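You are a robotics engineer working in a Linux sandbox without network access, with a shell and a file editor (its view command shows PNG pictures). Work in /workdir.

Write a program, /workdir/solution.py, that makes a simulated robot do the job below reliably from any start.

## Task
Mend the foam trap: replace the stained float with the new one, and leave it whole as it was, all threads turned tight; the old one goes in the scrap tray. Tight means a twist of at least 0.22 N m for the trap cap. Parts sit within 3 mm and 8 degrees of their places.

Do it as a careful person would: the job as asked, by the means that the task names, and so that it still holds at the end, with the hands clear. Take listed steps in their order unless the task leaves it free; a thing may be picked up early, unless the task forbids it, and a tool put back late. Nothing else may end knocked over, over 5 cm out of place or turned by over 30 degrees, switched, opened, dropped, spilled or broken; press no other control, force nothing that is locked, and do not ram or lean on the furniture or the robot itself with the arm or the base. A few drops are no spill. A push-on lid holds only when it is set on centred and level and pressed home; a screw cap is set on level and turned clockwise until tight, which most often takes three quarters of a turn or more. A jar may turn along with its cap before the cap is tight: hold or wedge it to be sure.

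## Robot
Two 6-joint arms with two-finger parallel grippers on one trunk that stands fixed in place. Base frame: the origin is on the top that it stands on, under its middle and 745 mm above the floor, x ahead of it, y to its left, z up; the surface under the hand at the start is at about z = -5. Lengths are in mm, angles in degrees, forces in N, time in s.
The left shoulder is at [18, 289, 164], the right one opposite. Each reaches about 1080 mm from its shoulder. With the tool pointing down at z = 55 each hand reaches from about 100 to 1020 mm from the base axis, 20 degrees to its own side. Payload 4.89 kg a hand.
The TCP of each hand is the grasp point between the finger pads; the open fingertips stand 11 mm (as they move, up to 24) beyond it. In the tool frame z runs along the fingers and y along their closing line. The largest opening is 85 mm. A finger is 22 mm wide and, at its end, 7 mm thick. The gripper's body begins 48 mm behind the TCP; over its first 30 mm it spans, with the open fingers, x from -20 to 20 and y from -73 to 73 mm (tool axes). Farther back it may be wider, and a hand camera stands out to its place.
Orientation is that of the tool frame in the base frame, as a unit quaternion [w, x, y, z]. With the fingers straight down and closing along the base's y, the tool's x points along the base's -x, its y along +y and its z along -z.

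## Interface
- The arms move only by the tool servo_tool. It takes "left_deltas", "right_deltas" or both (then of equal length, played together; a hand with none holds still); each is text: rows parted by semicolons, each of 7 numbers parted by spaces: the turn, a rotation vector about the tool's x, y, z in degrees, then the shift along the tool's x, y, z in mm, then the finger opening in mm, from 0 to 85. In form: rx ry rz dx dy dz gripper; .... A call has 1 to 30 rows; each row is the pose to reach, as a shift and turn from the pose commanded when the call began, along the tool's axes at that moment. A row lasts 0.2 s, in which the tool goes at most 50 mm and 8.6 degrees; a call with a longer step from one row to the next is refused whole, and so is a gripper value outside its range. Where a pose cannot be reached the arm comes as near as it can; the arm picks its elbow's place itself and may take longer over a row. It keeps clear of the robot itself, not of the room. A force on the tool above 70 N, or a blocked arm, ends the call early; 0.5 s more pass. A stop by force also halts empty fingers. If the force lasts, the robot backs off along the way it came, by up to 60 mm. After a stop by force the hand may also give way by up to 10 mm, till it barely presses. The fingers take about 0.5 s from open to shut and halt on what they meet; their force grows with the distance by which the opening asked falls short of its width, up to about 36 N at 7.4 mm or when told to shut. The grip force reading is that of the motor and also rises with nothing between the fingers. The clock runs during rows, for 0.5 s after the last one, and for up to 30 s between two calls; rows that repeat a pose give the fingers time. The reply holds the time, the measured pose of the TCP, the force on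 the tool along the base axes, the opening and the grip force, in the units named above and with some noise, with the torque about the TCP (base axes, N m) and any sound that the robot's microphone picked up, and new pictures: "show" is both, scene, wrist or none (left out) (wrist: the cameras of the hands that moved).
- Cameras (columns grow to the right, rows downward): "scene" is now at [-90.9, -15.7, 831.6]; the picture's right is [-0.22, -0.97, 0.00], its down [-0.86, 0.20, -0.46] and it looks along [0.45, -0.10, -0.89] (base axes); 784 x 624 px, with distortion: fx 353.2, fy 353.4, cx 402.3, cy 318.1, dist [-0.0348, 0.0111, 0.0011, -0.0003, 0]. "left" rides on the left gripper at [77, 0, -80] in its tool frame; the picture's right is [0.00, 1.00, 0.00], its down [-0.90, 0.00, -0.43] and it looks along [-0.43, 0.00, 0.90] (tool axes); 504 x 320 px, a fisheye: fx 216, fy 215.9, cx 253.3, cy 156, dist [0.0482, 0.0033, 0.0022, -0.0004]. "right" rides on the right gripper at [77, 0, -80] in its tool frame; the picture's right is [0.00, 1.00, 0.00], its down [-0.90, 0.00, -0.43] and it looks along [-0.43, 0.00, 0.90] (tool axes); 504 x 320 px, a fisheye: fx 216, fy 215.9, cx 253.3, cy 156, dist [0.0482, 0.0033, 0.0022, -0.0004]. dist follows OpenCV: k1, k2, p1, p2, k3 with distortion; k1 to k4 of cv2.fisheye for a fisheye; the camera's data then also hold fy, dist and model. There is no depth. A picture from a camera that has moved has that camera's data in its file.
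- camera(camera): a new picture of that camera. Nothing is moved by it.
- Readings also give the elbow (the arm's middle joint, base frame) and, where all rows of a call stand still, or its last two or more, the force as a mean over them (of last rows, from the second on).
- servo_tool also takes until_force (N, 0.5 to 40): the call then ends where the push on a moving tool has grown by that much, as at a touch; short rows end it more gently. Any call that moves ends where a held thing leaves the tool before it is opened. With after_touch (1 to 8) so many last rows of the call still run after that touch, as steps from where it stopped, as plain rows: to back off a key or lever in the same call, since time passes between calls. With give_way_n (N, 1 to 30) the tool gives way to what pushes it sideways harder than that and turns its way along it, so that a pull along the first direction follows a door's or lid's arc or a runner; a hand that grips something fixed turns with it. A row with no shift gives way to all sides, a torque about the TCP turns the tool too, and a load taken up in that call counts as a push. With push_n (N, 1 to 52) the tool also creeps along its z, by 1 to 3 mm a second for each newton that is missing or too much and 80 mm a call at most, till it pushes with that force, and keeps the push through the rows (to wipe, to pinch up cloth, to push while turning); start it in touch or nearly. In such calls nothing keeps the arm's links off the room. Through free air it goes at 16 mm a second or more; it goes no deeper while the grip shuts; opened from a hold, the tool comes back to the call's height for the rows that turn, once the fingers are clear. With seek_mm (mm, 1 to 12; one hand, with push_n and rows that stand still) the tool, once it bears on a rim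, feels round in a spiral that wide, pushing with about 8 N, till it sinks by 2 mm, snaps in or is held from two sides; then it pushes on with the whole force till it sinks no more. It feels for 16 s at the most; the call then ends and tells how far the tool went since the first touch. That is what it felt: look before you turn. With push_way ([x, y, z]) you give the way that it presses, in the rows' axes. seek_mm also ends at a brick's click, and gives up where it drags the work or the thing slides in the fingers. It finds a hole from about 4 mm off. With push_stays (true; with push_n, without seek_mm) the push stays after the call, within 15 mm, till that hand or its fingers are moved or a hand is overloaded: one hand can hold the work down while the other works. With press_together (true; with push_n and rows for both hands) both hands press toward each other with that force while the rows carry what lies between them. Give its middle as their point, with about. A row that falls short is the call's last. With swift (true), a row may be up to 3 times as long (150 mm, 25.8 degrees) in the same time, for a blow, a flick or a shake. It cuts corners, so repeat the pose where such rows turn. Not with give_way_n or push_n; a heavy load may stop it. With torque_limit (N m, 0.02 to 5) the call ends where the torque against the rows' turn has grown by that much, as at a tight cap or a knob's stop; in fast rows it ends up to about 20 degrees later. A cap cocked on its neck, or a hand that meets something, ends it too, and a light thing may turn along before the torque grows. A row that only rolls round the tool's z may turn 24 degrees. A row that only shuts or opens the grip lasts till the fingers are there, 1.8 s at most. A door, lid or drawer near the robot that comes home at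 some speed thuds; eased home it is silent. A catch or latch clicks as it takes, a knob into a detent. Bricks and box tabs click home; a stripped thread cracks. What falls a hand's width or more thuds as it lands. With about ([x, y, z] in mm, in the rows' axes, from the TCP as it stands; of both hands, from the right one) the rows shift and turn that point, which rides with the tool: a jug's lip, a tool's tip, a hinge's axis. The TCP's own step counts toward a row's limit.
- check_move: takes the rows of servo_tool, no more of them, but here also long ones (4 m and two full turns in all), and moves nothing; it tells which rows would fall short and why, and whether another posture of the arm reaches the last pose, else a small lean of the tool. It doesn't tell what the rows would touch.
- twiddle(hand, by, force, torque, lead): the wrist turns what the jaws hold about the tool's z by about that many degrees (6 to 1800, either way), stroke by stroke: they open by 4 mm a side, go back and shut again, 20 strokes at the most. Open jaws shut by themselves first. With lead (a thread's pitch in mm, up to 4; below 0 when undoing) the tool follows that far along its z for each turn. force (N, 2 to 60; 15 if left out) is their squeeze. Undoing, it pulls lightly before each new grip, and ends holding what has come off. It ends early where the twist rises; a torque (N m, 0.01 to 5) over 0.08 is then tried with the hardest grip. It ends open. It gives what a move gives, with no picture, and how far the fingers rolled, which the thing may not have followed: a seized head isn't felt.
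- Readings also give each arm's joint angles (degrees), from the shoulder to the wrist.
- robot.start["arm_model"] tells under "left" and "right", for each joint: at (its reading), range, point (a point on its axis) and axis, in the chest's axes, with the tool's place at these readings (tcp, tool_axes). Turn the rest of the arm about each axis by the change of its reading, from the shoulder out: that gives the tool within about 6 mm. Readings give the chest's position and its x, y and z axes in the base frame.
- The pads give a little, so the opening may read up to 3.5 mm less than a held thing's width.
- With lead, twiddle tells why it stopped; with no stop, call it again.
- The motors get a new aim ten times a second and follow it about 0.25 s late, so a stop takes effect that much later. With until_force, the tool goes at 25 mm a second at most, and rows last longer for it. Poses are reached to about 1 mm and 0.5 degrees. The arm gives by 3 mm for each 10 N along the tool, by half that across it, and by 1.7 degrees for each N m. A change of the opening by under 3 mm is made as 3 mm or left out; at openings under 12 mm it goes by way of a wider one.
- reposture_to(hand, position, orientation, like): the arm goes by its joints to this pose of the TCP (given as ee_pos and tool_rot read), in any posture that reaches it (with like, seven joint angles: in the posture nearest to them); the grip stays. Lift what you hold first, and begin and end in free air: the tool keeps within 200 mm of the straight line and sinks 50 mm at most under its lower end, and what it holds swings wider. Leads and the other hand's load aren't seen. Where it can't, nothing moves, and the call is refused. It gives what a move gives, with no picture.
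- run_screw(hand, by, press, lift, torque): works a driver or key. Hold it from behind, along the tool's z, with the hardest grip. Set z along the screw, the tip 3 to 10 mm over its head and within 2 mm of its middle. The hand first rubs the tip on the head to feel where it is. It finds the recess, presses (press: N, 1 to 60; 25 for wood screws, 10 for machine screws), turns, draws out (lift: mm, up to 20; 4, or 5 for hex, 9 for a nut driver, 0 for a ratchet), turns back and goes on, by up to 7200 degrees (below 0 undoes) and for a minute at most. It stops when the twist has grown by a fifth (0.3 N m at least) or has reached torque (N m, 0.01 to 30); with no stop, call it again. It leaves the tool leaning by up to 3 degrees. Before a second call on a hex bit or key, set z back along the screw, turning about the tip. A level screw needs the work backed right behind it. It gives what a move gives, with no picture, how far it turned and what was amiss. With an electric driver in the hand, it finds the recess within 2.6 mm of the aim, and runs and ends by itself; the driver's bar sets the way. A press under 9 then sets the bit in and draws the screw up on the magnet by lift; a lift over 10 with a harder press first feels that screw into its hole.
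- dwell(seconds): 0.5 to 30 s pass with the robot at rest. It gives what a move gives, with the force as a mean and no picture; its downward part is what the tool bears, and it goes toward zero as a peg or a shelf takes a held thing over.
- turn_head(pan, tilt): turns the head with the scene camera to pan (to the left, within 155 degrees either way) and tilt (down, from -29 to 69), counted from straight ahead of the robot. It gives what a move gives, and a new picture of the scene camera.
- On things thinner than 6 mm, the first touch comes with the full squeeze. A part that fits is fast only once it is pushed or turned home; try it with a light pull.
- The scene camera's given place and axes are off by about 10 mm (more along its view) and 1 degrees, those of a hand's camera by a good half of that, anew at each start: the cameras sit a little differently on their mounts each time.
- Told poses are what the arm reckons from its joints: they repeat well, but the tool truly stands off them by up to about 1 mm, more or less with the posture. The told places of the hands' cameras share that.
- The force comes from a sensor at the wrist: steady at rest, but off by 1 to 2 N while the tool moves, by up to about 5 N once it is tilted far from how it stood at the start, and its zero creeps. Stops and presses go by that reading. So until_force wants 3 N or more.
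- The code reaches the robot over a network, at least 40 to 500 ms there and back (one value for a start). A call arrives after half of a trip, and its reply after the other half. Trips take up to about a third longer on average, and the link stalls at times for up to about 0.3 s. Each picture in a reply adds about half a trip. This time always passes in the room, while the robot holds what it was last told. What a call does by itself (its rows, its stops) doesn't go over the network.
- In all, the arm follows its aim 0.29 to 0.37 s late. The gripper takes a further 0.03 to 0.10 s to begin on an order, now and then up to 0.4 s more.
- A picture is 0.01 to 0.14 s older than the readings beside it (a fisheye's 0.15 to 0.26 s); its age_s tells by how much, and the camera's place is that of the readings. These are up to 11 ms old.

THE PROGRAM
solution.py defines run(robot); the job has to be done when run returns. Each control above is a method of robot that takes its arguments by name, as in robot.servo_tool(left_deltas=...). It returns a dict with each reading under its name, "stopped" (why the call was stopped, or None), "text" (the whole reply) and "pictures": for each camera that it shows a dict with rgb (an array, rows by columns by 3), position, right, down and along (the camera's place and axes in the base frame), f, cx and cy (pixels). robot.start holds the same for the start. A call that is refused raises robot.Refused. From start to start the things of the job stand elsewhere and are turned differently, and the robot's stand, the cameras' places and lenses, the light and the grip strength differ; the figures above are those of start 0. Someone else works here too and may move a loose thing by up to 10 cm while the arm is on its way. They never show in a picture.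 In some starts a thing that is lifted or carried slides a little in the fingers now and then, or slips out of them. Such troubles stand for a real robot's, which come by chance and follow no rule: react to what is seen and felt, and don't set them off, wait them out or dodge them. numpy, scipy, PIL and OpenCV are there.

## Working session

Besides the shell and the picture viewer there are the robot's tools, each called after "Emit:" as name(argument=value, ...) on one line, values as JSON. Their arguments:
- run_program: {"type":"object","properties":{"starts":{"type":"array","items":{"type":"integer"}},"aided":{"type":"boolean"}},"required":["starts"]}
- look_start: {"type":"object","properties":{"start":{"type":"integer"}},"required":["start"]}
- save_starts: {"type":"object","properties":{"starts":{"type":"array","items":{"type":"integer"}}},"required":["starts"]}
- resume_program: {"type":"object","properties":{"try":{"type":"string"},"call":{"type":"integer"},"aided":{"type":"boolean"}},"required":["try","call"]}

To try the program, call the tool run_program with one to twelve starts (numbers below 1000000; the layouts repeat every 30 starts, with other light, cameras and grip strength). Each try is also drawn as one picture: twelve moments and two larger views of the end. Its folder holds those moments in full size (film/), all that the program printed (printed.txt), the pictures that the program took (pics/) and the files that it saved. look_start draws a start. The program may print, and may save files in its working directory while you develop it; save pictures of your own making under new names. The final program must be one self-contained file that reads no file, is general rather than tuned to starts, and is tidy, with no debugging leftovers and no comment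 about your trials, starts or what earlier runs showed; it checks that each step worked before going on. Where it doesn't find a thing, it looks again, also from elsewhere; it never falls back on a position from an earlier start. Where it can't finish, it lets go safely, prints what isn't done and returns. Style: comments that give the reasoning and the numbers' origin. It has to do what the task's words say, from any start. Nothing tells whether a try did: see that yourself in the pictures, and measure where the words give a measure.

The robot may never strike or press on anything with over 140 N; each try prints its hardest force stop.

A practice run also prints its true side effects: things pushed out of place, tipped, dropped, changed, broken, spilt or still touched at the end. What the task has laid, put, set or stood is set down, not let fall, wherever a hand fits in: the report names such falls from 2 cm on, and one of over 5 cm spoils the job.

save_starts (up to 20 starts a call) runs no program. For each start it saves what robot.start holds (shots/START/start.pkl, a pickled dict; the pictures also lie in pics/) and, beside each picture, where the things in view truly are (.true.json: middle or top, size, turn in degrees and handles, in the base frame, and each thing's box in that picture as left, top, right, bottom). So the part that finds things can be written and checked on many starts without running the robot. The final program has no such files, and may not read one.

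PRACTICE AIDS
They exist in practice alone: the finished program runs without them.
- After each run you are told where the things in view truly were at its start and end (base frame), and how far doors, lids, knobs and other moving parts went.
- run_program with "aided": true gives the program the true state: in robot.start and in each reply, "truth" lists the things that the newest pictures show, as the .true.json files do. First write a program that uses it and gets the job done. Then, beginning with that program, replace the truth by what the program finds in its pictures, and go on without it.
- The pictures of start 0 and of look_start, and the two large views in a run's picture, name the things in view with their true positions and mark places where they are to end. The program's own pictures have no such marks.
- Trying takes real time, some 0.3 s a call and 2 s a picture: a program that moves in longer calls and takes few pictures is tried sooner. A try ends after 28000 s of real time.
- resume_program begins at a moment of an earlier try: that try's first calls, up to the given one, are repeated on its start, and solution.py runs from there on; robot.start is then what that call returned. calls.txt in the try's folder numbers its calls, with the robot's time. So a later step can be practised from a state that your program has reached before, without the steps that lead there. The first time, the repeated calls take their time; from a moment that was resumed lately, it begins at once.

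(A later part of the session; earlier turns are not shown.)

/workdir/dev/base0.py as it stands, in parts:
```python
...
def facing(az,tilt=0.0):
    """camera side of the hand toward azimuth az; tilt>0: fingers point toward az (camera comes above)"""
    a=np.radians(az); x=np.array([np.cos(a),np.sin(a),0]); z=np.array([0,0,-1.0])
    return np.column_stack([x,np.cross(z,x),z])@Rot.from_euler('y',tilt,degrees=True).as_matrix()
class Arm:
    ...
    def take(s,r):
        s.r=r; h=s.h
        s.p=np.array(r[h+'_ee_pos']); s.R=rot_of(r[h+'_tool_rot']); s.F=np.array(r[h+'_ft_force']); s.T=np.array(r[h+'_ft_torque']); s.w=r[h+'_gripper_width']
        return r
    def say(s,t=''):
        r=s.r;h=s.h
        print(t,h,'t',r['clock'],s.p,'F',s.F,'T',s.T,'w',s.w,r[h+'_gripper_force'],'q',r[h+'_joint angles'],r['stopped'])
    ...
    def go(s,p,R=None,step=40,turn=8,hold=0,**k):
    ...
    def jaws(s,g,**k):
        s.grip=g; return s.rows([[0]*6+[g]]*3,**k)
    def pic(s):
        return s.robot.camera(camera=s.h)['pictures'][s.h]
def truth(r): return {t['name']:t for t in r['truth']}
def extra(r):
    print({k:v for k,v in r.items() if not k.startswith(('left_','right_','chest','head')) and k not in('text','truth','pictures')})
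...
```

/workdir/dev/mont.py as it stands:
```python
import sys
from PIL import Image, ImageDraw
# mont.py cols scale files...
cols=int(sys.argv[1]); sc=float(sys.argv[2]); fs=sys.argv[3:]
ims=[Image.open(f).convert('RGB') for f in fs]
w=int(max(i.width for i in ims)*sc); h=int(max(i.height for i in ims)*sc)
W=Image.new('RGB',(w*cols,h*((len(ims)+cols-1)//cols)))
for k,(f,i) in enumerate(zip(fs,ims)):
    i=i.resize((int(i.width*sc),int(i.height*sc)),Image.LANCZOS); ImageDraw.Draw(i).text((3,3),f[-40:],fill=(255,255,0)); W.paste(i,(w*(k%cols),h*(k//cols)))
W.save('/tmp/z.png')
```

Emit:
run_program(starts=[11], aided=true)

```text
start 11: the program ran to its end; ended at 25 s after 74 calls; force stops 0; side effects: none; picture: runs/007_start11/film.png
truly, at the start (base frame, mm): new float middle [137.0, 129.0, 12.0], turned 145.0 degrees; sight tube middle [222.0, -56.0, 81.0], turned -94.0 degrees; trap cap middle [222.0, -56.0, 135.0], turned -94.0 degrees; stained float middle [222.0, -56.0, 61.0], turned -94.0 degrees; scrap tray top [180.0, -295.0, 0.0], turned -117.0 degrees; leaflet middle [524.0, -34.0, 128.0], turned -76.0 degrees; beer line spares box middle [598.0, -553.0, 41.0], turned -87.0 degrees
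truly, at the end (base frame, mm): new float middle [137.0, 129.0, 12.0], turned 145.0 degrees; sight tube middle [222.0, -56.0, 81.0], turned -94.0 degrees; trap cap middle [222.0, -56.0, 135.0], turned -94.0 degrees; stained float middle [222.0, -56.0, 61.0], turned -94.0 degrees; scrap tray top [180.0, -295.0, 0.0], turned -117.0 degrees; leaflet middle [524.0, -34.0, 128.0], turned -76.0 degrees; scrap tray middle [180.0, -295.0, 7.0], turned -117.0 degrees
': 'row 1, 2 (row 1: the arm would meet the other arm; short by 87.0 mm and 0.0 degrees; no clear posture reaches the last pose from here)'}
{'stopped': None, 'text': 'every row is in reach', 'every row is in reach': ''}
every row is in reach
every row is in reach
 right t 5.5 [ 414.7 -465.1  420. ] F [ 0.4 -0.5  0.4] T [ 0.1   0.04 -0.02] w 85.1 0.1 q [-29.2, -20.5, 0.0, 95.8, 75.6, 90.1, 1.1] None
 right t 7.3 [ 344.7 -637.2  419.9] F [0.2 0.  0.4] T [ 0.01  0.04 -0.02] w 85.1 0.1 q [-59.4, -20.2, 0.0, 95.5, 75.1, 89.9, 0.5] None
 right t 9.0 [ 198.3 -749.   419.6] F [ 0.  -0.5  0.3] T [ 0.09  0.01 -0.01] w 85.1 0.0 q [-89.2, -20.4, 0.0, 95.8, 75.3, 90.1, 0.8] None
-90 (99, -216) [(30, 'left hand woul'), (75, 'left hand woul'), (120, 'left hand woul'), (165, 'left hand woul'), (210, 'left hand woul')]
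-90 (180, -295) [(30, 'left hand woul'), (75, 'left hand woul'), (120, 'left hand woul'), (165, 'left hand woul'), (210, 'left hand woul')]
-90 (117, -228) [(30, 'left hand woul'), (75, 'left hand woul'), (120, 'left hand woul'), (165, 'left hand woul'), (210, 'left hand woul')]
-90 (202, -267) [(30, 'left hand woul'), (75, 'left hand woul'), (120, 'left hand woul'), (165, 'left hand woul'), (210, 'left hand woul')]
-90 (282, -250) [(30, 'left hand woul'), (75, 'left hand woul'), (120, 'left hand woul'), (165, 'left hand woul'), (210, 'left hand woul')]
-90 (250, -330) [(30, 'left hand woul'), (75, 'left hand woul'), (120, 'left hand woul'), (165, 'left hand woul'), (210, 'left hand woul')]
 right t 13.0 [  14.3 -775.   420.1] F [-0.1 -0.3  0.5] T [ 0.06 -0.03 -0.01] w 85.1 0.1 q [-119.4, -20.3, 0.0, 95.6, 75.4, 89.9, 0.5] None
-120 (99, -216) [(30, 'left hand woul'), (75, 'left hand woul'), (120, 'left hand woul'), (165, 'left hand woul'), (210, 'left hand woul')]
-120 (180, -295) [(30, 'left hand woul'), (75, 'left hand woul'), (120, 'left hand woul'), (165, 'left hand woul'), (210, 'left hand woul')]
-120 (117, -228) [(30, 'left hand woul'), (75, 'left hand woul'), (120, 'left hand woul'), (165, 'left hand woul'), (210, 'left hand woul')]
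-120 (202, -267) [(30, 'left hand woul'), (75, 'left hand woul'), (120, 'left hand woul'), (165, 'left hand woul'), (210, 'left hand woul')]
-120 (282, -250) [(30, 'left hand woul'), (75, 'left hand woul'), (120, 'left hand woul'), (165, 'left hand woul'), (210, 'left hand woul')]
-120 (250, -330) [(30, 'left hand woul'), (75, 'left hand woul'), (120, 'left hand woul'), (165, 'left hand woul'), (210, 'left hand woul')]
```

```bash
cd /workdir; head -c 700 runs/007_start11/printed.txt; python3 dev/mont.py 2 0.7 $(ls runs/007_start11/pics/*scene.png | tail -4)
cat >> dev/base0.py <<'E'
import re
def chk(A,poses):
    rows=[[*Rot.from_matrix(A.R.T@R).as_rotvec(degrees=True),*(A.R.T@(np.array(p)-A.p)),50] for p,R in poses]
    t=A.robot.check_move(**{A.h+'_deltas':';'.join(' '.join('%.2f'%v for v in r) for r in rows)})['text']
    if t.startswith('every'): return 'ok'
    m=re.search(r'\((row .*?); short by ([\d.]+) mm and ([\d.]+)',t)
    return (m.group(1).replace('the arm would meet','meet').replace('row ','')+' '+m.group(2)) if m else t
E
cat dev/base0.py > solution.py; cat >> solution.py <<'E'
def run(robot):
    L=Arm(robot,'left'); Rr=Arm(robot,'right')
    Rr.go([300,-100,300],facing(210)); Rr.say()
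    TS=[(99,-216),(180,-295),(117,-228),(202,-267),(282,-250),(118,-142),(250,-330)]
    for t in TS:
        print('R',t,[ (az,chk(Rr,[([250,-100,250],facing(az)),([*t,250],facing(az)),([*t,35],facing(az))])) for az in (120,165,210,300)])
    Rr.go([420,-400,400],facing(180))
    L.go([250,0,250],facing(120))
    for th in [-30,-60,-90,-120,-150]:
        Q=Rot.from_euler('z',th,degrees=True).as_matrix()
        Rr.go(np.array([60,-420,0])+Q@[520,138,420],facing(180+th)); Rr.say()
        if th<=-90:
            for t in TS[:2]+TS[-1:]:
                print(th,t,[ (az,chk(L,[([250,0,250],facing(az)),([*t,250],facing(az)),([*t,35],facing(az))])) for az in (75,120,165)])
E
```

```text
{'stopped': None, 'text': 'left hand would fall short: row 1, 2 (row 1: the arm would meet the other arm; short by 87.0 mm and 0.0 degrees; no clear posture reaches the last pose from here)', 'left hand would fall short': 'row 1, 2 (row 1: the arm would meet the other arm; short by 87.0 mm and 0.0 degrees; no clear posture reaches the last pose from here)'}
{'stopped': None, 'text': 'every row is in reach', 'every row is in reach': ''}
every row is in reach
every row is in reach
 right t 5.5 [ 414.7 -465.1  420. ] F [ 0.4 -0.5  0.4] T [ 0.1   0.04 -0.02] w 85.1 0.1 q [-29.2, -20.5, 0.0, 95.8, 75.6, 90.1, 1.1] None
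 right t 7.3 [ 344.7 -637.2  419.9] F [0.2 0.  0.4] T [ 0.01  0.04 -0.02] w 85
```

View /tmp/z.png

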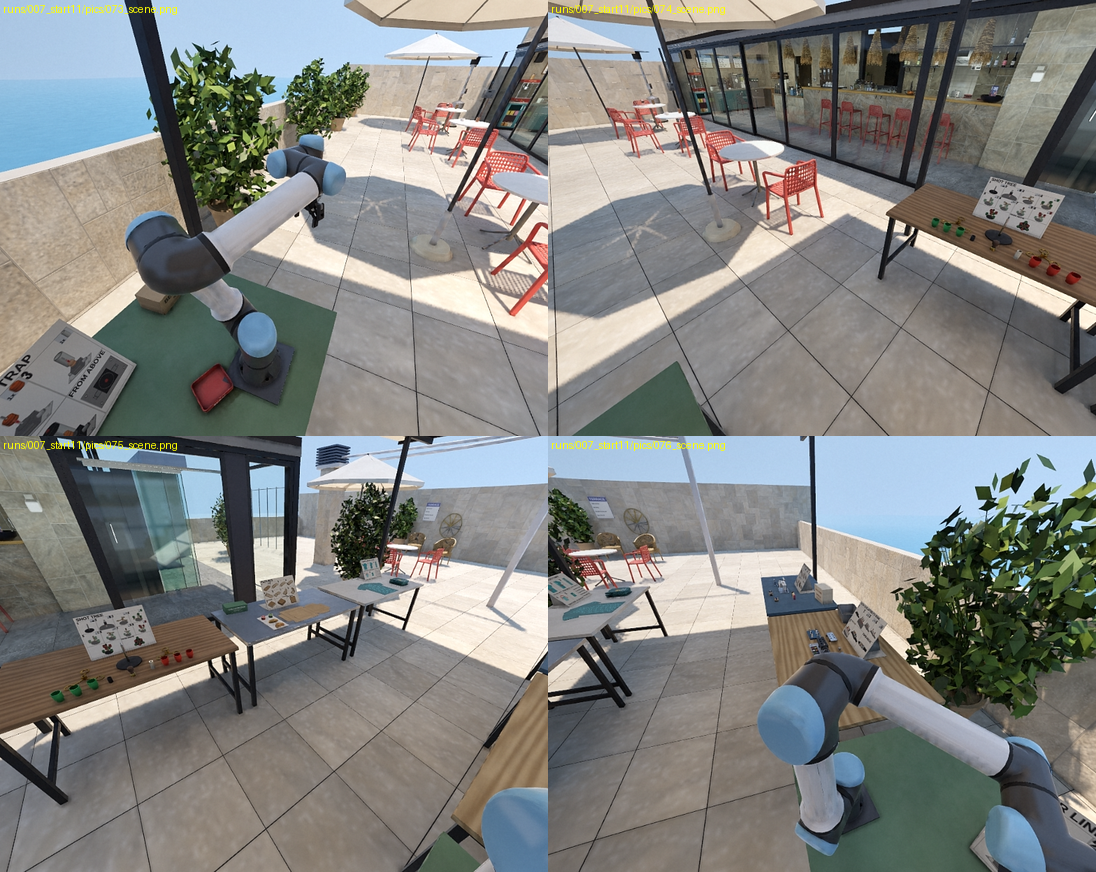

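Emit:
run_program(starts=[11], aided=true)

```text
start 11: the program ran to its end; ended at 24 s after 63 calls; force stops 0; side effects: none; picture: runs/008_start11/film.png
truly, at the start (base frame, mm): new float middle [137.0, 129.0, 12.0], turned 145.0 degrees; sight tube middle [222.0, -56.0, 81.0], turned -94.0 degrees; trap cap middle [222.0, -56.0, 135.0], turned -94.0 degrees; stained float middle [222.0, -56.0, 61.0], turned -94.0 degrees; scrap tray top [180.0, -295.0, 0.0], turned -117.0 degrees; leaflet middle [524.0, -34.0, 128.0], turned -76.0 degrees; beer line spares box middle [598.0, -553.0, 41.0], turned -87.0 degrees
truly, at the end (base frame, mm): new float middle [137.0, 129.0, 12.0], turned 145.0 degrees; sight tube middle [222.0, -56.0, 81.0], turned -94.0 degrees; trap cap middle [222.0, -56.0, 135.0], turned -94.0 degrees; stained float middle [222.0, -56.0, 61.0], turned -94.0 degrees; scrap tray top [180.0, -295.0, 0.0], turned -117.0 degrees; leaflet middle [524.0, -34.0, 128.0], turned -76.0 degrees; scrap tray middle [180.0, -295.0, 7.0], turned -117.0 degrees
9.7] F [ 0.1 -0.2  0.2] T [ 0.05 -0.01  0.  ] w 85.1 0.0 q [33.6, -15.6, 0.0, 110.2, 94.6, 90.0, 3.8] None
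R (99, -216) [(120, "3: meet the robot's body 122.0"), (165, "3: meet the robot's body 32.0"), (210, "3: meet the robot's body 97.0"), (300, "3: meet the robot's body 122.0")]
R (180, -295) [(120, "3: meet the robot's body 193.0"), (165, "3: meet the robot's body 126.0"), (210, "3: meet the robot's body 177.0"), (300, "3: meet the robot's body 193.0")]
R (117, -228) [(120, "3: meet the robot's body 138.0"), (165, "3: meet the robot's body 36.0"), (210, "3: meet the robot's body 106.0"), (300, "3: meet the robot's body 138.0")]
R (202, -267) [(120, "3: meet the robot's body 31.0"), (165, "3: meet the robot's body 85.0"), (210, "3: meet the robot's body 79.0"), (300, "3: meet the robot's body 31.0")]
R (282, -250) [(120, 'ok'), (165, 'ok'), (210, 'ok'), (300, 'ok')]
R (118, -142) [(120, 'ok'), (165, 'ok'), (210, 'ok'), (300, 'ok')]
R (250, -330) [(120, "3: meet the robot's body 30.0"), (165, "3: meet the robot's body 86.0"), (210, "3: meet the robot's body 30.0"), (300, "3: meet the robot's body 30.0")]
 right t 11.8 [ 579.7 -560.3  421.1] F [ 0.  -0.2  0.1] T [ 0.05 -0.02 -0.01] w 85.1 0.1 q [-29.4, 5.0, 0.0, 73.9, 78.8, 90.2, 0.6] None
 right t 14.9 [ 440.1 -800.5  420. ] F [0.4 0.1 0.3] T [ 0.01  0.04 -0.01] w 85.1 0.0 q [-59.4, 4.8, 0.0, 74.3, 79.3, 90.0, 0.5] None
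 right t 17.0 [ 197.8 -940.2  420. ] F [-0.1  0.   0.5] T [ 0.   -0.01  0.  ] w 85.1 0.0 q [-89.8, 5.0, 0.0, 74.0, 78.7, 89.6, 0.2] None
-90 (99, -216) [(75, 'ok'), (120, 'ok'), (165, 'ok')]
-90 (180, -295) [(75, '3: meet the other arm 140.0'), (120, '3: meet the other arm 141.0'), (165, '3: meet the other arm 214.0')]
-90 (250, -330) [(75, '3: meet the other arm 167.0'), (120, '2: meet the other arm 24.0'), (165, '2: meet the other arm 36.0')]
 right t 19.8 [ -80.2 -938.7  421.7] F [0.1 0.5 0.5] T [-0.04  0.02  0.  ] w 85.1 0.0 q [-119.5, 4.6, 0.0, 74.2, 79.2, 90.2, 0.5] None
-120 (99, -216) [(75, 'ok'), (120, 'ok'), (165, 'ok')]
-120 (180, -295) [(75, 'ok'), (120, "3: meet the robot's body 7.0"), (165, 'ok')]
-120 (250, -330) [(75, 'ok'), (120, 'ok'), (165, 'ok')]
 right t 23.6 [-321.8 -800.3  420.3] F [ 0.9 -0.1  0.8] T [0.03 0.1  0.  ] w 85.1 0.1 q [-149.5, 5.0, 0.0, 74.0, 79.1, 90.0, 0.5] None
-150 (99, -216) [(75, 'ok'), (120, 'ok'), (165, 'ok')]
-150 (180, -295) [(75, 'ok'), (120, "3: meet the robot's body 7.0"), (165, 'ok')]
-150 (250, -330) [(75, 'ok'), (120, 'ok'), (165, 'ok')]
```

```bash
cd /workdir; head -9 runs/008_start11/printed.txt
```

```text
 right t 2.8 [299.5 -99.9 299.7] F [ 0.1 -0.2  0.2] T [ 0.05 -0.01  0.  ] w 85.1 0.0 q [33.6, -15.6, 0.0, 110.2, 94.6, 90.0, 3.8] None
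R (99, -216) [(120, "3: meet the robot's body 122.0"), (165, "3: meet the robot's body 32.0"), (210, "3: meet the robot's body 97.0"), (300, "3: meet the robot's body 122.0")]
R (180, -295) [(120, "3: meet the robot's body 193.0"), (165, "3: meet the robot's body 126.0"), (210, "3: meet the robot's body 177.0"), (300, "3: meet the robot's body 193.0")]
R (117, -228) [(120, "3: meet the robot's body 138.0"), (165, "3: meet the robot's body 36.0"), (210, "3: meet the robot's body 106.0"), (300, "3: meet the robot's body 138.0")]
R (202, -267) [(120, "3: meet the robot's body 31.0"), (165, "3: meet the robot's body 85.0"), (210, "3: meet the robot's body 79.0"), (300, "3: meet the robot's body 31.0")]
R (282, -250) [(120, 'ok'), (165, 'ok'), (210, 'ok'), (300, 'ok')]
R (118, -142) [(120, 'ok'), (165, 'ok'), (210, 'ok'), (300, 'ok')]
R (250, -330) [(120, "3: meet the robot's body 30.0"), (165, "3: meet the robot's body 86.0"), (210, "3: meet the robot's body 30.0"), (300, "3: meet the robot's body 30.0")]
 right t 11.8 [ 579.7 -560.3  421.1] F [ 0.  -0.2  0.1] T [ 0.05 -0.02 -0.01] w 85.1 0.1 q [-29.4, 5.0, 0.0, 73.9, 78.8, 90.2, 0.6] None
```

```bash
cd /workdir; 
cat dev/base0.py > solution.py; cat >> solution.py <<'E'
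def run(robot):
    L=Arm(robot,'left'); Rr=Arm(robot,'right')
    def say(t): print(t,L.p-ax,'F',L.F,'w',L.w,(L.r['stopped'] or '')[:70])
    def tru(n):
        for t in robot.camera(camera='left')['truth']:
            if t['name']==n: print('   TRUE',n,np.array(t['centre'])-ax,t['tilt'],t['yaw'])
    ax=np.array([184,-26,-5.]); L.grip=50
    capat=np.array([300.1,100.3,-5.]); tubeat=np.array([180.3,129.8,-5.]); tray=np.array([99,-216,-5.]); nf=np.array([195,242,-5.])
    Rr.go(ax+[60,-85,200],facing(-55,-65))
    Rr.go([330,-230,330],facing(-55,-30))
    Rr.go([480,-400,400],facing(180))
    for th in [-45,-90,-135]:
        Q=Rot.from_euler('z',th,degrees=True).as_matrix()
        Rr.go(np.array([60,-420,0])+Q@[520,138,420],facing(180+th))
    F=facing(90,30)
    def fine(p):
        L.go(p,F,hold=1); a=L.p-p; L.go(p,F,hold=1); b=L.p-p
        if np.abs(b).max()>0.35: print('   err',a.round(1),b.round(1))
    g=-8*F[:,2]
    L.go(ax+200*Z,F); fine(ax+68*Z+g); L.pic(); L.jaws(0); say('old'); L.pic()
    L.go(ax+200*Z+g,step=10); tru('stained float')
    L.go(tray+200*Z,facing(160,30)); L.go(tray+60*Z); L.go(tray+15*Z,step=2,until_force=4); say('in tray'); L.jaws(50); L.go(tray+200*Z);tru('stained float')
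    L.go(ax+200*Z,F); L.go(ax+160*Z+g,hold=2); L.pic(); L.go(ax+200*Z)
    for rad in (130,160,190,220,250):
        t=np.array([60+rad*.7071,420-rad*.7071])
        for tilt in (0,30,45):
            print(rad,tilt,[az for az in range(30,331,30) if chk(L,[([300,200,200],facing((az+90)/2,tilt)),([300,200,200],facing(az,tilt)),([*t,200],facing(az,tilt)),([*t,20],facing(az,tilt))])=='ok'])
    F=facing(160,30); g=-8*F[:,2]
    L.go(nf+200*Z,F); say('over nf'); fine(nf+100*Z+g); L.pic(); fine(nf+19*Z+g); say(''); L.pic(); L.jaws(0); say('new'); L.go(nf+200*Z)
    F=facing(90,30); g=-8*F[:,2]
    L.go(ax+200*Z,F,hold=2); tru('new float')
    for off in [0,1,2,3,4]:
        fine(ax+g+[0,off,163]); L.pic(); L.go(ax+g+[0,off,145],step=1.5,until_force=4); say('off %d'%off); L.go(L.p*[1,1,0]+170*Z,step=5)
    fine(ax+g+163*Z); L.go(ax+g+80*Z,step=5,until_force=6); say(''); L.go(ax+g+60*Z,step=2,until_force=4); say('seated'); L.jaws(50); L.pic(); L.go(ax+g+240*Z); tru('new float')
    F=facing(120)
    L.grip=75; L.go(tubeat+240*Z,F); fine(tubeat+80.5*Z); L.jaws(0); L.go(tubeat+240*Z); L.go(ax+240*Z); L.go(ax+145*Z,step=10)
    for off in [0,1,2,3]:
        fine(ax+[0,off,135]); L.go(ax+[0,off,115],step=1.5,until_force=10); say('tube off %d'%off); L.go(L.p*[1,1,0]+135*Z,step=5)
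    fine(ax+135*Z); L.go(ax+115*Z,step=1.5,until_force=20); say('tube home'); L.jaws(75); L.go(ax+240*Z); tru('sight tube')
    L.go(capat+240*Z); fine(capat+28.5*Z); L.jaws(0); L.go(capat+200*Z); L.go(ax+200*Z)
    for off in [0,1,2,3]:
        fine(ax+[0,off,172]); L.go(ax+[0,off,150],step=1.5,until_force=6); say('cap off %d'%off); L.go(L.p*[1,1,0]+170*Z,step=5,until_force=10)
    fine(ax+172*Z); L.go(ax+150*Z,step=1.5,until_force=6); say('cap on'); tru('trap cap')
    for i in range(4):
        r=L.take(robot.twiddle(hand='left',by=1800,force=30,lead=1.5,torque=0.4)); extra(r); say('tw'); tru('trap cap')
        if r['stopped']: break
    L.jaws(85); L.go(L.p+60*Z); L.pic()
E
```

```text
(no output)
```

Emit:
resume_program(try="runs/005_start0", call=67, aided=true)

```text
start 0: the program ran to its end; ended at 488 s after 295 calls; force stops 10, the hardest at 112 N; side effects: none; picture: runs/009_start0/film.png
truly, at the start (base frame, mm): new float middle [195.0, 242.0, 11.0], turned -46.0 degrees; sight tube middle [184.0, -26.0, 80.0], turned -83.0 degrees; trap cap middle [184.0, -26.0, 134.0], turned -83.0 degrees; stained float middle [184.0, -26.0, 60.0], turned -83.0 degrees; scrap tray top [99.0, -216.0, -1.0], turned -98.0 degrees; leaflet middle [538.0, -47.0, 127.0], turned -82.0 degrees; beer line spares box middle [645.0, -446.0, 40.0], turned -76.0 degrees
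truly, at the end (base frame, mm): new float middle [184.0, -26.0, 60.0], turned -116.0 degrees; sight tube middle [182.0, 200.0, 40.0], turned -91.0 degrees; trap cap middle [184.0, -26.0, 134.0], turned 64.0 degrees; stained float middle [95.0, -215.0, 15.0], turned -13.0 degrees; scrap tray top [99.0, -216.0, -1.0], turned -98.0 degrees; scrap tray middle [99.0, -216.0, 6.0], turned -98.0 degrees; leaflet middle [538.0, -47.0, 127.0], turned -82.0 degrees
4.6 75.2] F [-0.5 -1.6  0.6] w 34.0 stopped in row 9 (left hand): the force on the tool changed by as much
   TRUE new float [ 0.  0. 65.] 0 -116.0
   err [ 0.2  0.  27.8] [ 0.2  0.1 27.8]
tube off 0 [2.000e-01 1.000e-01 1.629e+02] F [0.  0.  1.2] w 0.0 stopped in row 5 (left hand): the force on the tool changed by as much
   err [ 0.1 -0.8 27.9] [ 0.2 -0.9 27.8]
tube off 1 [1.000e-01 2.000e-01 1.629e+02] F [ 0.3 -0.9  0.7] w 0.0 stopped in row 5 (left hand): the force on the tool changed by as much
   err [ 0.1 -1.7 27.7] [ 0.1 -1.7 27.8]
tube off 2 [1.000e-01 3.000e-01 1.629e+02] F [-0.4  0.   1.3] w 0.0 stopped in row 5 (left hand): the force on the tool changed by as much
   err [ 0.2 -2.6 27.7] [ 0.  -2.5 27.7]
tube off 3 [1.000e-01 5.000e-01 1.629e+02] F [-0.1 -0.7  2.1] w 0.0 stopped in row 2 (left hand): the force on the tool passed its limit a
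   err [ 0.   0.5 27.8] [ 0.1  0.5 27.8]
tube home [1.000e-01 6.000e-01 1.629e+02] F [ 0.2 -0.3  1.2] w 0.0 stopped in row 7 (left hand): the force on the tool changed by as much
   TRUE sight tube [ -2. 226.  45.] 0 -91.0
   err [ 0.2  0.2 -0.5] [0.2 0.3 0.8]
cap off 0 [-1.000e-01  4.000e-01  1.588e+02] F [-0.7 -0.5  0. ] w 54.0 stopped in row 11 (left hand): the force on the tool changed by as muc
   err [-0.3 -0.8  0.5] [ 0.6 -0.3 -0.9]
cap off 1 [ -0.2   0.4 159.3] F [-0.6  0.2  0.5] w 54.0 stopped in row 11 (left hand): the force on the tool changed by as muc
   err [ 0.1  0.8 -0.2] [-0.1 -0.1  0.4]
cap off 2 [1.000e-01 1.300e+00 1.638e+02] F [-0.1 -0.8 -1.1] w 54.0 stopped in row 9 (left hand): the force on the tool changed by as much
   err [0.4 0.1 0.4] [0.5 0.1 0.4]
cap off 3 [  0.3   3.  169.6] F [-0.3 -2.6 -0.4] w 54.0 stopped in row 5 (left hand): the force on the tool changed by as much
   err [-0.5  0.  -0.2] [-0.4  0.  -0.1]
cap on [ -0.2   0.5 159.3] F [-0.1  0.2 -0.2] w 54.0 stopped in row 11 (left hand): the force on the tool changed by as muc
   TRUE trap cap [  0.   0. 144.] 0 61.0
{'stopped': None, 'clock': 462.8, 'stops so far': '10, the hardest at 112 N', 'fingers rolled': 1050.0, 'strokes': 7}
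tw [  0.7  -0.4 155.8] F [-0.2  0.1 -0.3] w 66.8 
   TRUE trap cap [  0.   0. 139.] 0 91.0
{'stopped': 'the twist at the wrist rose to the torque asked for', 'clock': 484.8, 'stops so far': '10, the hardest at 112 N', 'fingers rolled': 18.0, 'strokes': 2}
tw [  0.5  -0.7 156.1] F [ 0.4 -0.3 -0.4] w 67.5 the twist at the wrist rose to the torque asked for
   TRUE trap cap [  0.   0. 139.] 0 64.0
```

```bash
cd /workdir; head -40 runs/009_start0/printed.txt
```

```text
old [ 0.  -4.3 75.1] F [ 0.1 -0.4 -0.1] w 33.5 
   TRUE stained float [  0.   0. 197.] 0 -83.0
in tray [ -84.5 -190.2   30.1] F [-0.8  0.2  0.7] w 33.5 stopped in row 18 (left hand): the force on the tool changed by as muc
   TRUE stained float [ -89. -189.   20.] 0 -13.0
130 0 []
130 30 [120]
130 45 []
160 0 []
160 30 [90, 120, 150]
160 45 [90, 120, 150]
190 0 []
190 30 [90, 120, 150, 180]
190 45 [60, 90, 120, 150, 180]
220 0 []
220 30 [60, 90, 120, 150, 180, 210]
220 45 [60, 90, 120, 150, 180, 210]
250 0 []
250 30 [60, 90, 120, 150, 180, 210, 240]
250 45 [60, 90, 120, 150, 180, 210]
over nf [ 11.4 267.6 199.8] F [-0.5 -0.3  0. ] w 50.5 
   err [ 1.1 -0.3  0.7] [ 0.   0.1 -0.5]
   err [-1.2  0.2  0.4] [ 1.1 -0.5  0.6]
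 [ 15.9 266.1  26.5] F [-1.  -0.3 -0.3] w 50.5 
new [ 15.6 266.2  26.4] F [-0.8 -0.5 -0.2] w 34.0 
   TRUE new float [  1.   4. 190.] 1 -115.0
   err [-0.1  0.6 -0.5] [-0.1 -0.5  0.5]
off 0 [  0.3  -3.8 151.9] F [-1.1 -0.7 -0.3] w 34.0 
   err [ 0.1 -0.9 -0.1] [ 0.4  0.4 -0.1]
off 1 [  0.   -3.4 164.5] F [ 0.2 -4.1  1. ] w 34.0 stopped in row 6 (left hand): the force on the tool changed by as much
   err [ 0.3 -0.3 -0.4] [ 0.4  0.2 -0.2]
off 2 [  0.4  -2.  165.8] F [-0.4 -2.3  0.1] w 34.0 stopped in row 6 (left hand): the force on the tool changed by as much
   err [-0.3 -0.5  0.1] [-0.2 -0.5 -0. ]
off 3 [ 1.000e-01 -1.100e+00  1.662e+02] F [-1.2 -1.2  0.2] w 34.0 stopped in row 5 (left hand): the force on the tool changed by as much
off 4 [  0.3   0.  166. ] F [-0.4 -1.4  0.1] w 34.0 stopped in row 6 (left hand): the force on the tool changed by as much
   err [ 0.1 -0.3 -0.3] [ 0.2 -0.3 -0.4]
 [-0.1 -4.1 87.9] F [-0.6 -0.6 -0.3] w 34.0 
seated [ 0.  -4.6 75.2] F [-0.5 -1.6  0.6] w 34.0 stopped in row 9 (left hand): the force on the tool changed by as much
   TRUE new float [ 0.  0. 65.] 0 -116.0
   err [ 0.2  0.  27.8] [ 0.2  0.1 27.8]
tube off 0 [2.000e-01 1.000e-01 1.629e+02] F [0.  0.  1.2] w 0.0 stopped in row 5 (left hand): the force on the tool changed by as much
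```

```bash
cd /workdir; f=($(ls runs/009_start0/pics/*left.png)); echo ${#f[@]}; python3 dev/mont.py 3 1.2 ${f[1]} ${f[3]} ${f[4]} ${f[5]} ${f[6]} ${f[7]} ${f[8]} ${f[14]} ${f[15]}
```

```text
20
```

View /tmp/z.png

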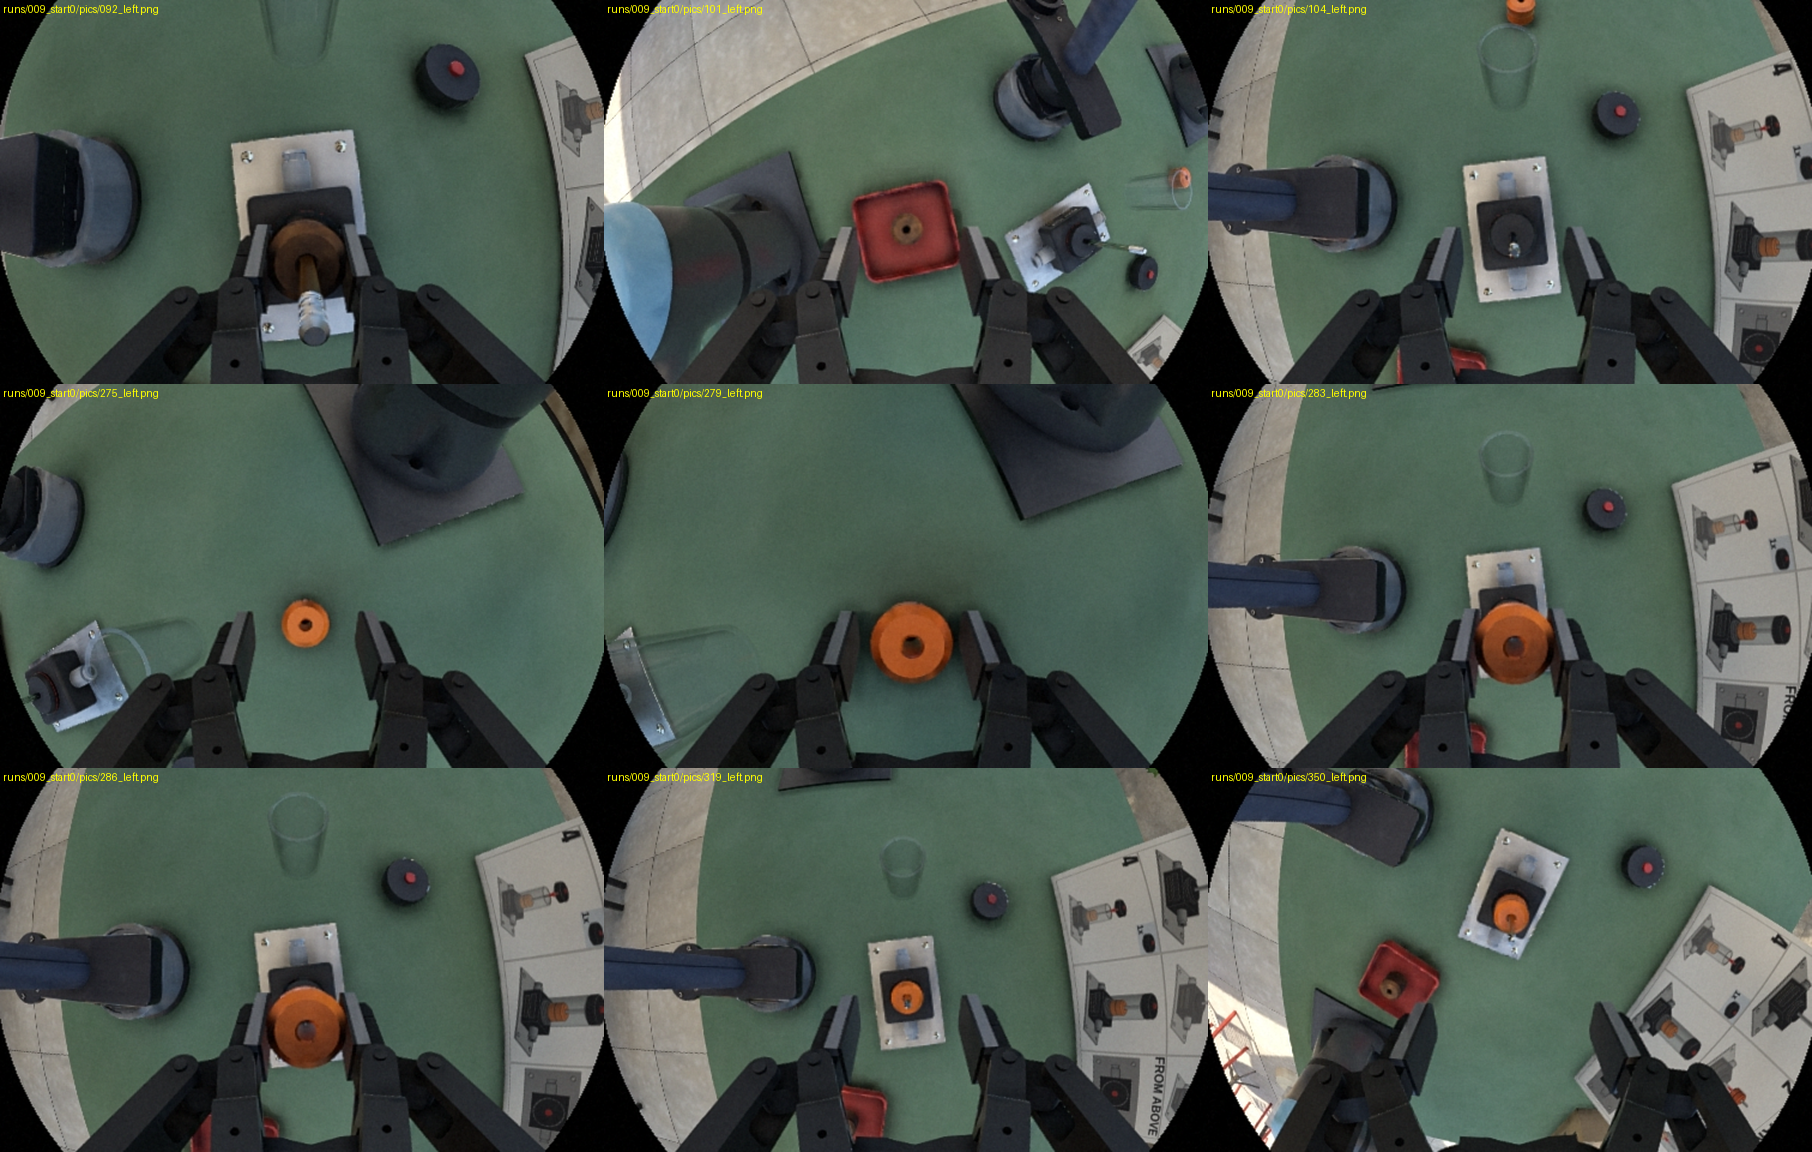

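```bash
cd /workdir; 
cat dev/base0.py > solution.py; cat >> solution.py <<'E'
class Cmd(Arm):
    def __init__(s,*a):
        Arm.__init__(s,*a); s.cp=s.p.copy(); s.cR=s.R.copy()
    def go(s,p,R=None,step=45,turn=8,hold=0,**k):
        R=s.cR if R is None else R; p=np.array(p,float)
        d=s.cR.T@(p-s.cp); w=Rot.from_matrix(s.cR.T@R).as_rotvec(degrees=True)
        n=int(max(1,np.ceil(np.linalg.norm(d)/step),np.ceil(np.linalg.norm(w)/turn)))
        rows=[[*(w*i/n),*(d*i/n),s.grip] for i in range(1,n+1)]
        s.cp=p; s.cR=R
        return s.rows(rows+rows[-1:]*hold,**k)
    def err(s): return np.r_[s.p-s.cp,Rot.from_matrix(s.R@s.cR.T).as_rotvec(degrees=True)].round(1).tolist()
def run(robot):
    T=truth(robot.start); c=np.array(T['trap cap']['centre']); z0=T['new float']['foot_top_z'][0]
    L=Cmd(robot,'left'); Rr=Cmd(robot,'right')
    ax=np.array([c[0],c[1],z0])
    Rr.go([480,-450,420])
    for az,tilt,dx,dy,z in [(120,0,0,0,290),(120,0,0,90,230),(120,0,0,-90,230),(120,0,-110,0,200),(120,0,0,0,175),(210,0,0,0,175),(120,30,0,0,185),(30,0,0,0,175),(90,-15,0,0,180)]:
        R=facing(az,tilt); L.go(ax+facing(az)@[dx,dy,-z],R,hold=1); L.pic()
        if c[0]==234: print(L.err())
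    if c[0]!=234: return
    R=facing(120); L.go(ax+180*Z,R)
    for i in range(3): L.go(ax+180*Z); print('same',L.err())
    for i in range(4): L.go(L.cp+[.3,0,0]); print('tiny',L.err())
    L.go(ax+149*Z); L.jaws(0); L.say()
    az=120; o=[]
    for i in range(12):
        az+=4; L.go(L.cp,facing(az),hold=1); o.append((az-120,float(L.T[2]),L.err()[5]))
    print(o); o=[]
    for i in range(30):
        az-=3; r=L.go(L.cp,facing(az),hold=1); o.append((az-120,float(L.T[2]),L.err()[5]))
        if abs(L.T[2])>0.5: break
    print(o); extra(r)
E
```

```text
(no output)
```

Emit:
run_program(starts=[4,13,25,1], aided=true)

```text
start 4: the program ran to its end; ended at 26 s after 19 calls; force stops 0; side effects: none; picture: runs/010_start4/film.png
truly, at the start (base frame, mm): new float middle [320.0, 106.0, 7.0], turned 71.0 degrees; sight tube middle [220.0, 92.0, 76.0], turned -88.0 degrees; trap cap middle [220.0, 92.0, 130.0], turned -88.0 degrees; stained float middle [220.0, 92.0, 56.0], turned -88.0 degrees; scrap tray top [281.0, -117.0, -5.0], turned -63.0 degrees; leaflet middle [488.0, -26.0, 123.0], turned -91.0 degrees; scrap tray middle [281.0, -117.0, 2.0], turned -63.0 degrees
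truly, at the end (base frame, mm): new float middle [320.0, 106.0, 7.0], turned 71.0 degrees; sight tube middle [220.0, 92.0, 76.0], turned -88.0 degrees; trap cap middle [220.0, 92.0, 130.0], turned -88.0 degrees; stained float middle [220.0, 92.0, 56.0], turned -88.0 degrees; scrap tray top [281.0, -117.0, -5.0], turned -63.0 degrees; scrap tray middle [281.0, -117.0, 2.0], turned -63.0 degrees; leaflet middle [488.0, -26.0, 123.0], turned -91.0 degrees; beer line spares box middle [644.0, -366.0, 36.0], turned -81.0 degrees

start 13: the program ran to its end; ended at 32 s after 19 calls; force stops 0; side effects: none; picture: runs/010_start13/film.png
truly, at the start (base frame, mm): new float middle [387.0, -80.0, 14.0], turned 29.0 degrees; sight tube middle [284.0, 20.0, 83.0], turned -88.0 degrees; trap cap middle [284.0, 20.0, 137.0], turned -88.0 degrees; stained float middle [284.0, 20.0, 63.0], turned -88.0 degrees; scrap tray top [357.0, -195.0, 2.0], turned -101.0 degrees; leaflet middle [616.0, -44.0, 130.0], turned -101.0 degrees; beer line spares box middle [708.0, -438.0, 43.0], turned -81.0 degrees
truly, at the end (base frame, mm): new float middle [387.0, -80.0, 14.0], turned 29.0 degrees; sight tube middle [284.0, 20.0, 83.0], turned -88.0 degrees; trap cap middle [284.0, 20.0, 137.0], turned -88.0 degrees; stained float middle [284.0, 20.0, 63.0], turned -88.0 degrees; scrap tray top [357.0, -195.0, 2.0], turned -101.0 degrees; scrap tray middle [357.0, -195.0, 9.0], turned -101.0 degrees; leaflet middle [616.0, -44.0, 130.0], turned -101.0 degrees; beer line spares box middle [708.0, -438.0, 43.0], turned -81.0 degrees

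start 25: the program ran to its end; ended at 31 s after 19 calls; force stops 0; side effects: none; picture: runs/010_start25/film.png
truly, at the start (base frame, mm): new float middle [208.0, 215.0, 7.0], turned -85.0 degrees; sight tube middle [276.0, 7.0, 75.0], turned -92.0 degrees; trap cap middle [276.0, 7.0, 130.0], turned -92.0 degrees; stained float middle [276.0, 7.0, 56.0], turned -92.0 degrees; scrap tray top [213.0, -162.0, -6.0], turned -120.0 degrees; leaflet middle [473.0, 96.0, 123.0], turned -98.0 degrees; beer line spares box middle [672.0, -476.0, 35.0], turned -85.0 degrees
truly, at the end (base frame, mm): new float middle [208.0, 215.0, 7.0], turned -85.0 degrees; sight tube middle [276.0, 7.0, 75.0], turned -92.0 degrees; trap cap middle [276.0, 7.0, 130.0], turned -92.0 degrees; stained float middle [276.0, 7.0, 56.0], turned -92.0 degrees; scrap tray top [213.0, -162.0, -6.0], turned -120.0 degrees; leaflet middle [473.0, 96.0, 123.0], turned -98.0 degrees; scrap tray middle [213.0, -162.0, 1.0], turned -120.0 degrees; beer line spares box middle [672.0, -476.0, 35.0], turned -85.0 degrees

start 1: the program ran to its end; ended at 81 s after 58 calls; force stops 0; side effects: trap lid is still touched; picture: runs/010_start1/film.png
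truly, at the start (base frame, mm): new float middle [104.0, 90.0, 13.0], turned 140.0 degrees; sight tube middle [234.0, 43.0, 81.0], turned -96.0 degrees; trap cap middle [234.0, 43.0, 136.0], turned -96.0 degrees; stained float middle [234.0, 43.0, 62.0], turned -96.0 degrees; scrap tray top [228.0, -123.0, 0.0], turned -97.0 degrees; leaflet middle [480.0, 101.0, 129.0], turned -103.0 degrees
truly, at the end (base frame, mm): new float middle [104.0, 90.0, 13.0], turned 140.0 degrees; sight tube middle [234.0, 43.0, 81.0], turned -96.0 degrees; trap cap middle [234.0, 43.0, 136.0], turned -99.0 degrees; stained float middle [234.0, 43.0, 62.0], turned -96.0 degrees; scrap tray top [228.0, -123.0, 0.0], turned -97.0 degrees; scrap tray middle [228.0, -123.0, 7.0], turned -97.0 degrees; leaflet middle [480.0, 101.0, 129.0], turned -103.0 degrees; beer line spares box middle [596.0, -464.0, 41.0], turned -89.0 degrees
[-0.4, 0.2, 0.2, -0.1, 0.1, -0.1]
[-0.4, 0.3, -0.3, 0.0, 0.0, -0.1]
[-0.1, 0.6, 0.3, 0.1, -0.1, -0.1]
[0.5, -0.0, 0.3, 0.1, 0.1, -0.1]
[0.1, 0.5, 0.4, -0.1, -0.1, -0.1]
[0.2, 0.2, 0.1, 0.1, 0.0, 0.1]
[-0.2, 0.2, -0.5, -0.0, 0.1, -0.1]
[0.2, -0.4, 0.3, -0.2, -0.1, 0.3]
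[-0.1, 0.6, -0.1, -0.3, -0.1, 0.2]
same [0.1, 0.0, 0.2, -0.1, 0.1, -0.1]
same [0.1, 0.0, 0.2, -0.1, 0.1, -0.1]
same [0.1, 0.1, 0.2, -0.1, 0.1, -0.1]
tiny [-0.2, 0.1, 0.2, -0.1, 0.1, -0.1]
tiny [0.4, 0.0, -0.1, -0.1, 0.1, -0.1]
tiny [0.1, 0.0, -0.2, -0.1, 0.1, -0.1]
tiny [-0.2, 0.0, -0.2, -0.1, 0.1, -0.1]
 left t 42.3 [233.6  43.6 145.2] F [-0.1  0.2  0.5] T [-0.06  0.11 -0.14] w 53.6 21.0 q [46.2, -6.2, 0.0, 126.7, 120.6, 89.8, -13.9] None
[(4, -0.05, 0.1), (8, 0.03, -0.2), (12, 0.02, 0.1), (16, -0.03, -0.0), (20, 0.04, -0.1), (24, -0.02, -0.0), (28, 0.02, -0.3), (32, 0.01, -0.0), (36, -0.02, -0.1), (40, -0.02, 0.1), (44, -0.03, 0.0), (48, -0.03, -0.1)]
[(45, -0.03, 0.2), (42, -0.04, -0.1), (39, -0.03, 0.3), (36, 0.02, -0.0), (33, -0.05, -0.1), (30, 0.04, 0.1), (27, -0.04, 0.2), (24, -0.03, -0.1), (21, -0.03, 0.3), (18, -0.05, -0.1), (15, -0.04, 0.1), (12, -0.04, -0.0), (9, 0.03, -0.0), (6, -0.03, 0.3), (3, 0.05, 0.0), (0, 0.05, -0.0), (-3, 0.51, 0.7)]
{'stopped': None, 'clock': 80.7, "left joints allow a turn about the tool's z of": [150.0, -190.0]}
```

```bash
cd /workdir; ls runs; cat runs/013_start1/printed.txt | head -18
```

```text
003_start0
004_start0
005_start0
006_start0
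007_start11
008_start11
009_start0
010_start1
010_start13
010_start25
010_start4cat: runs/013_start1/printed.txt: No such file or directory
```

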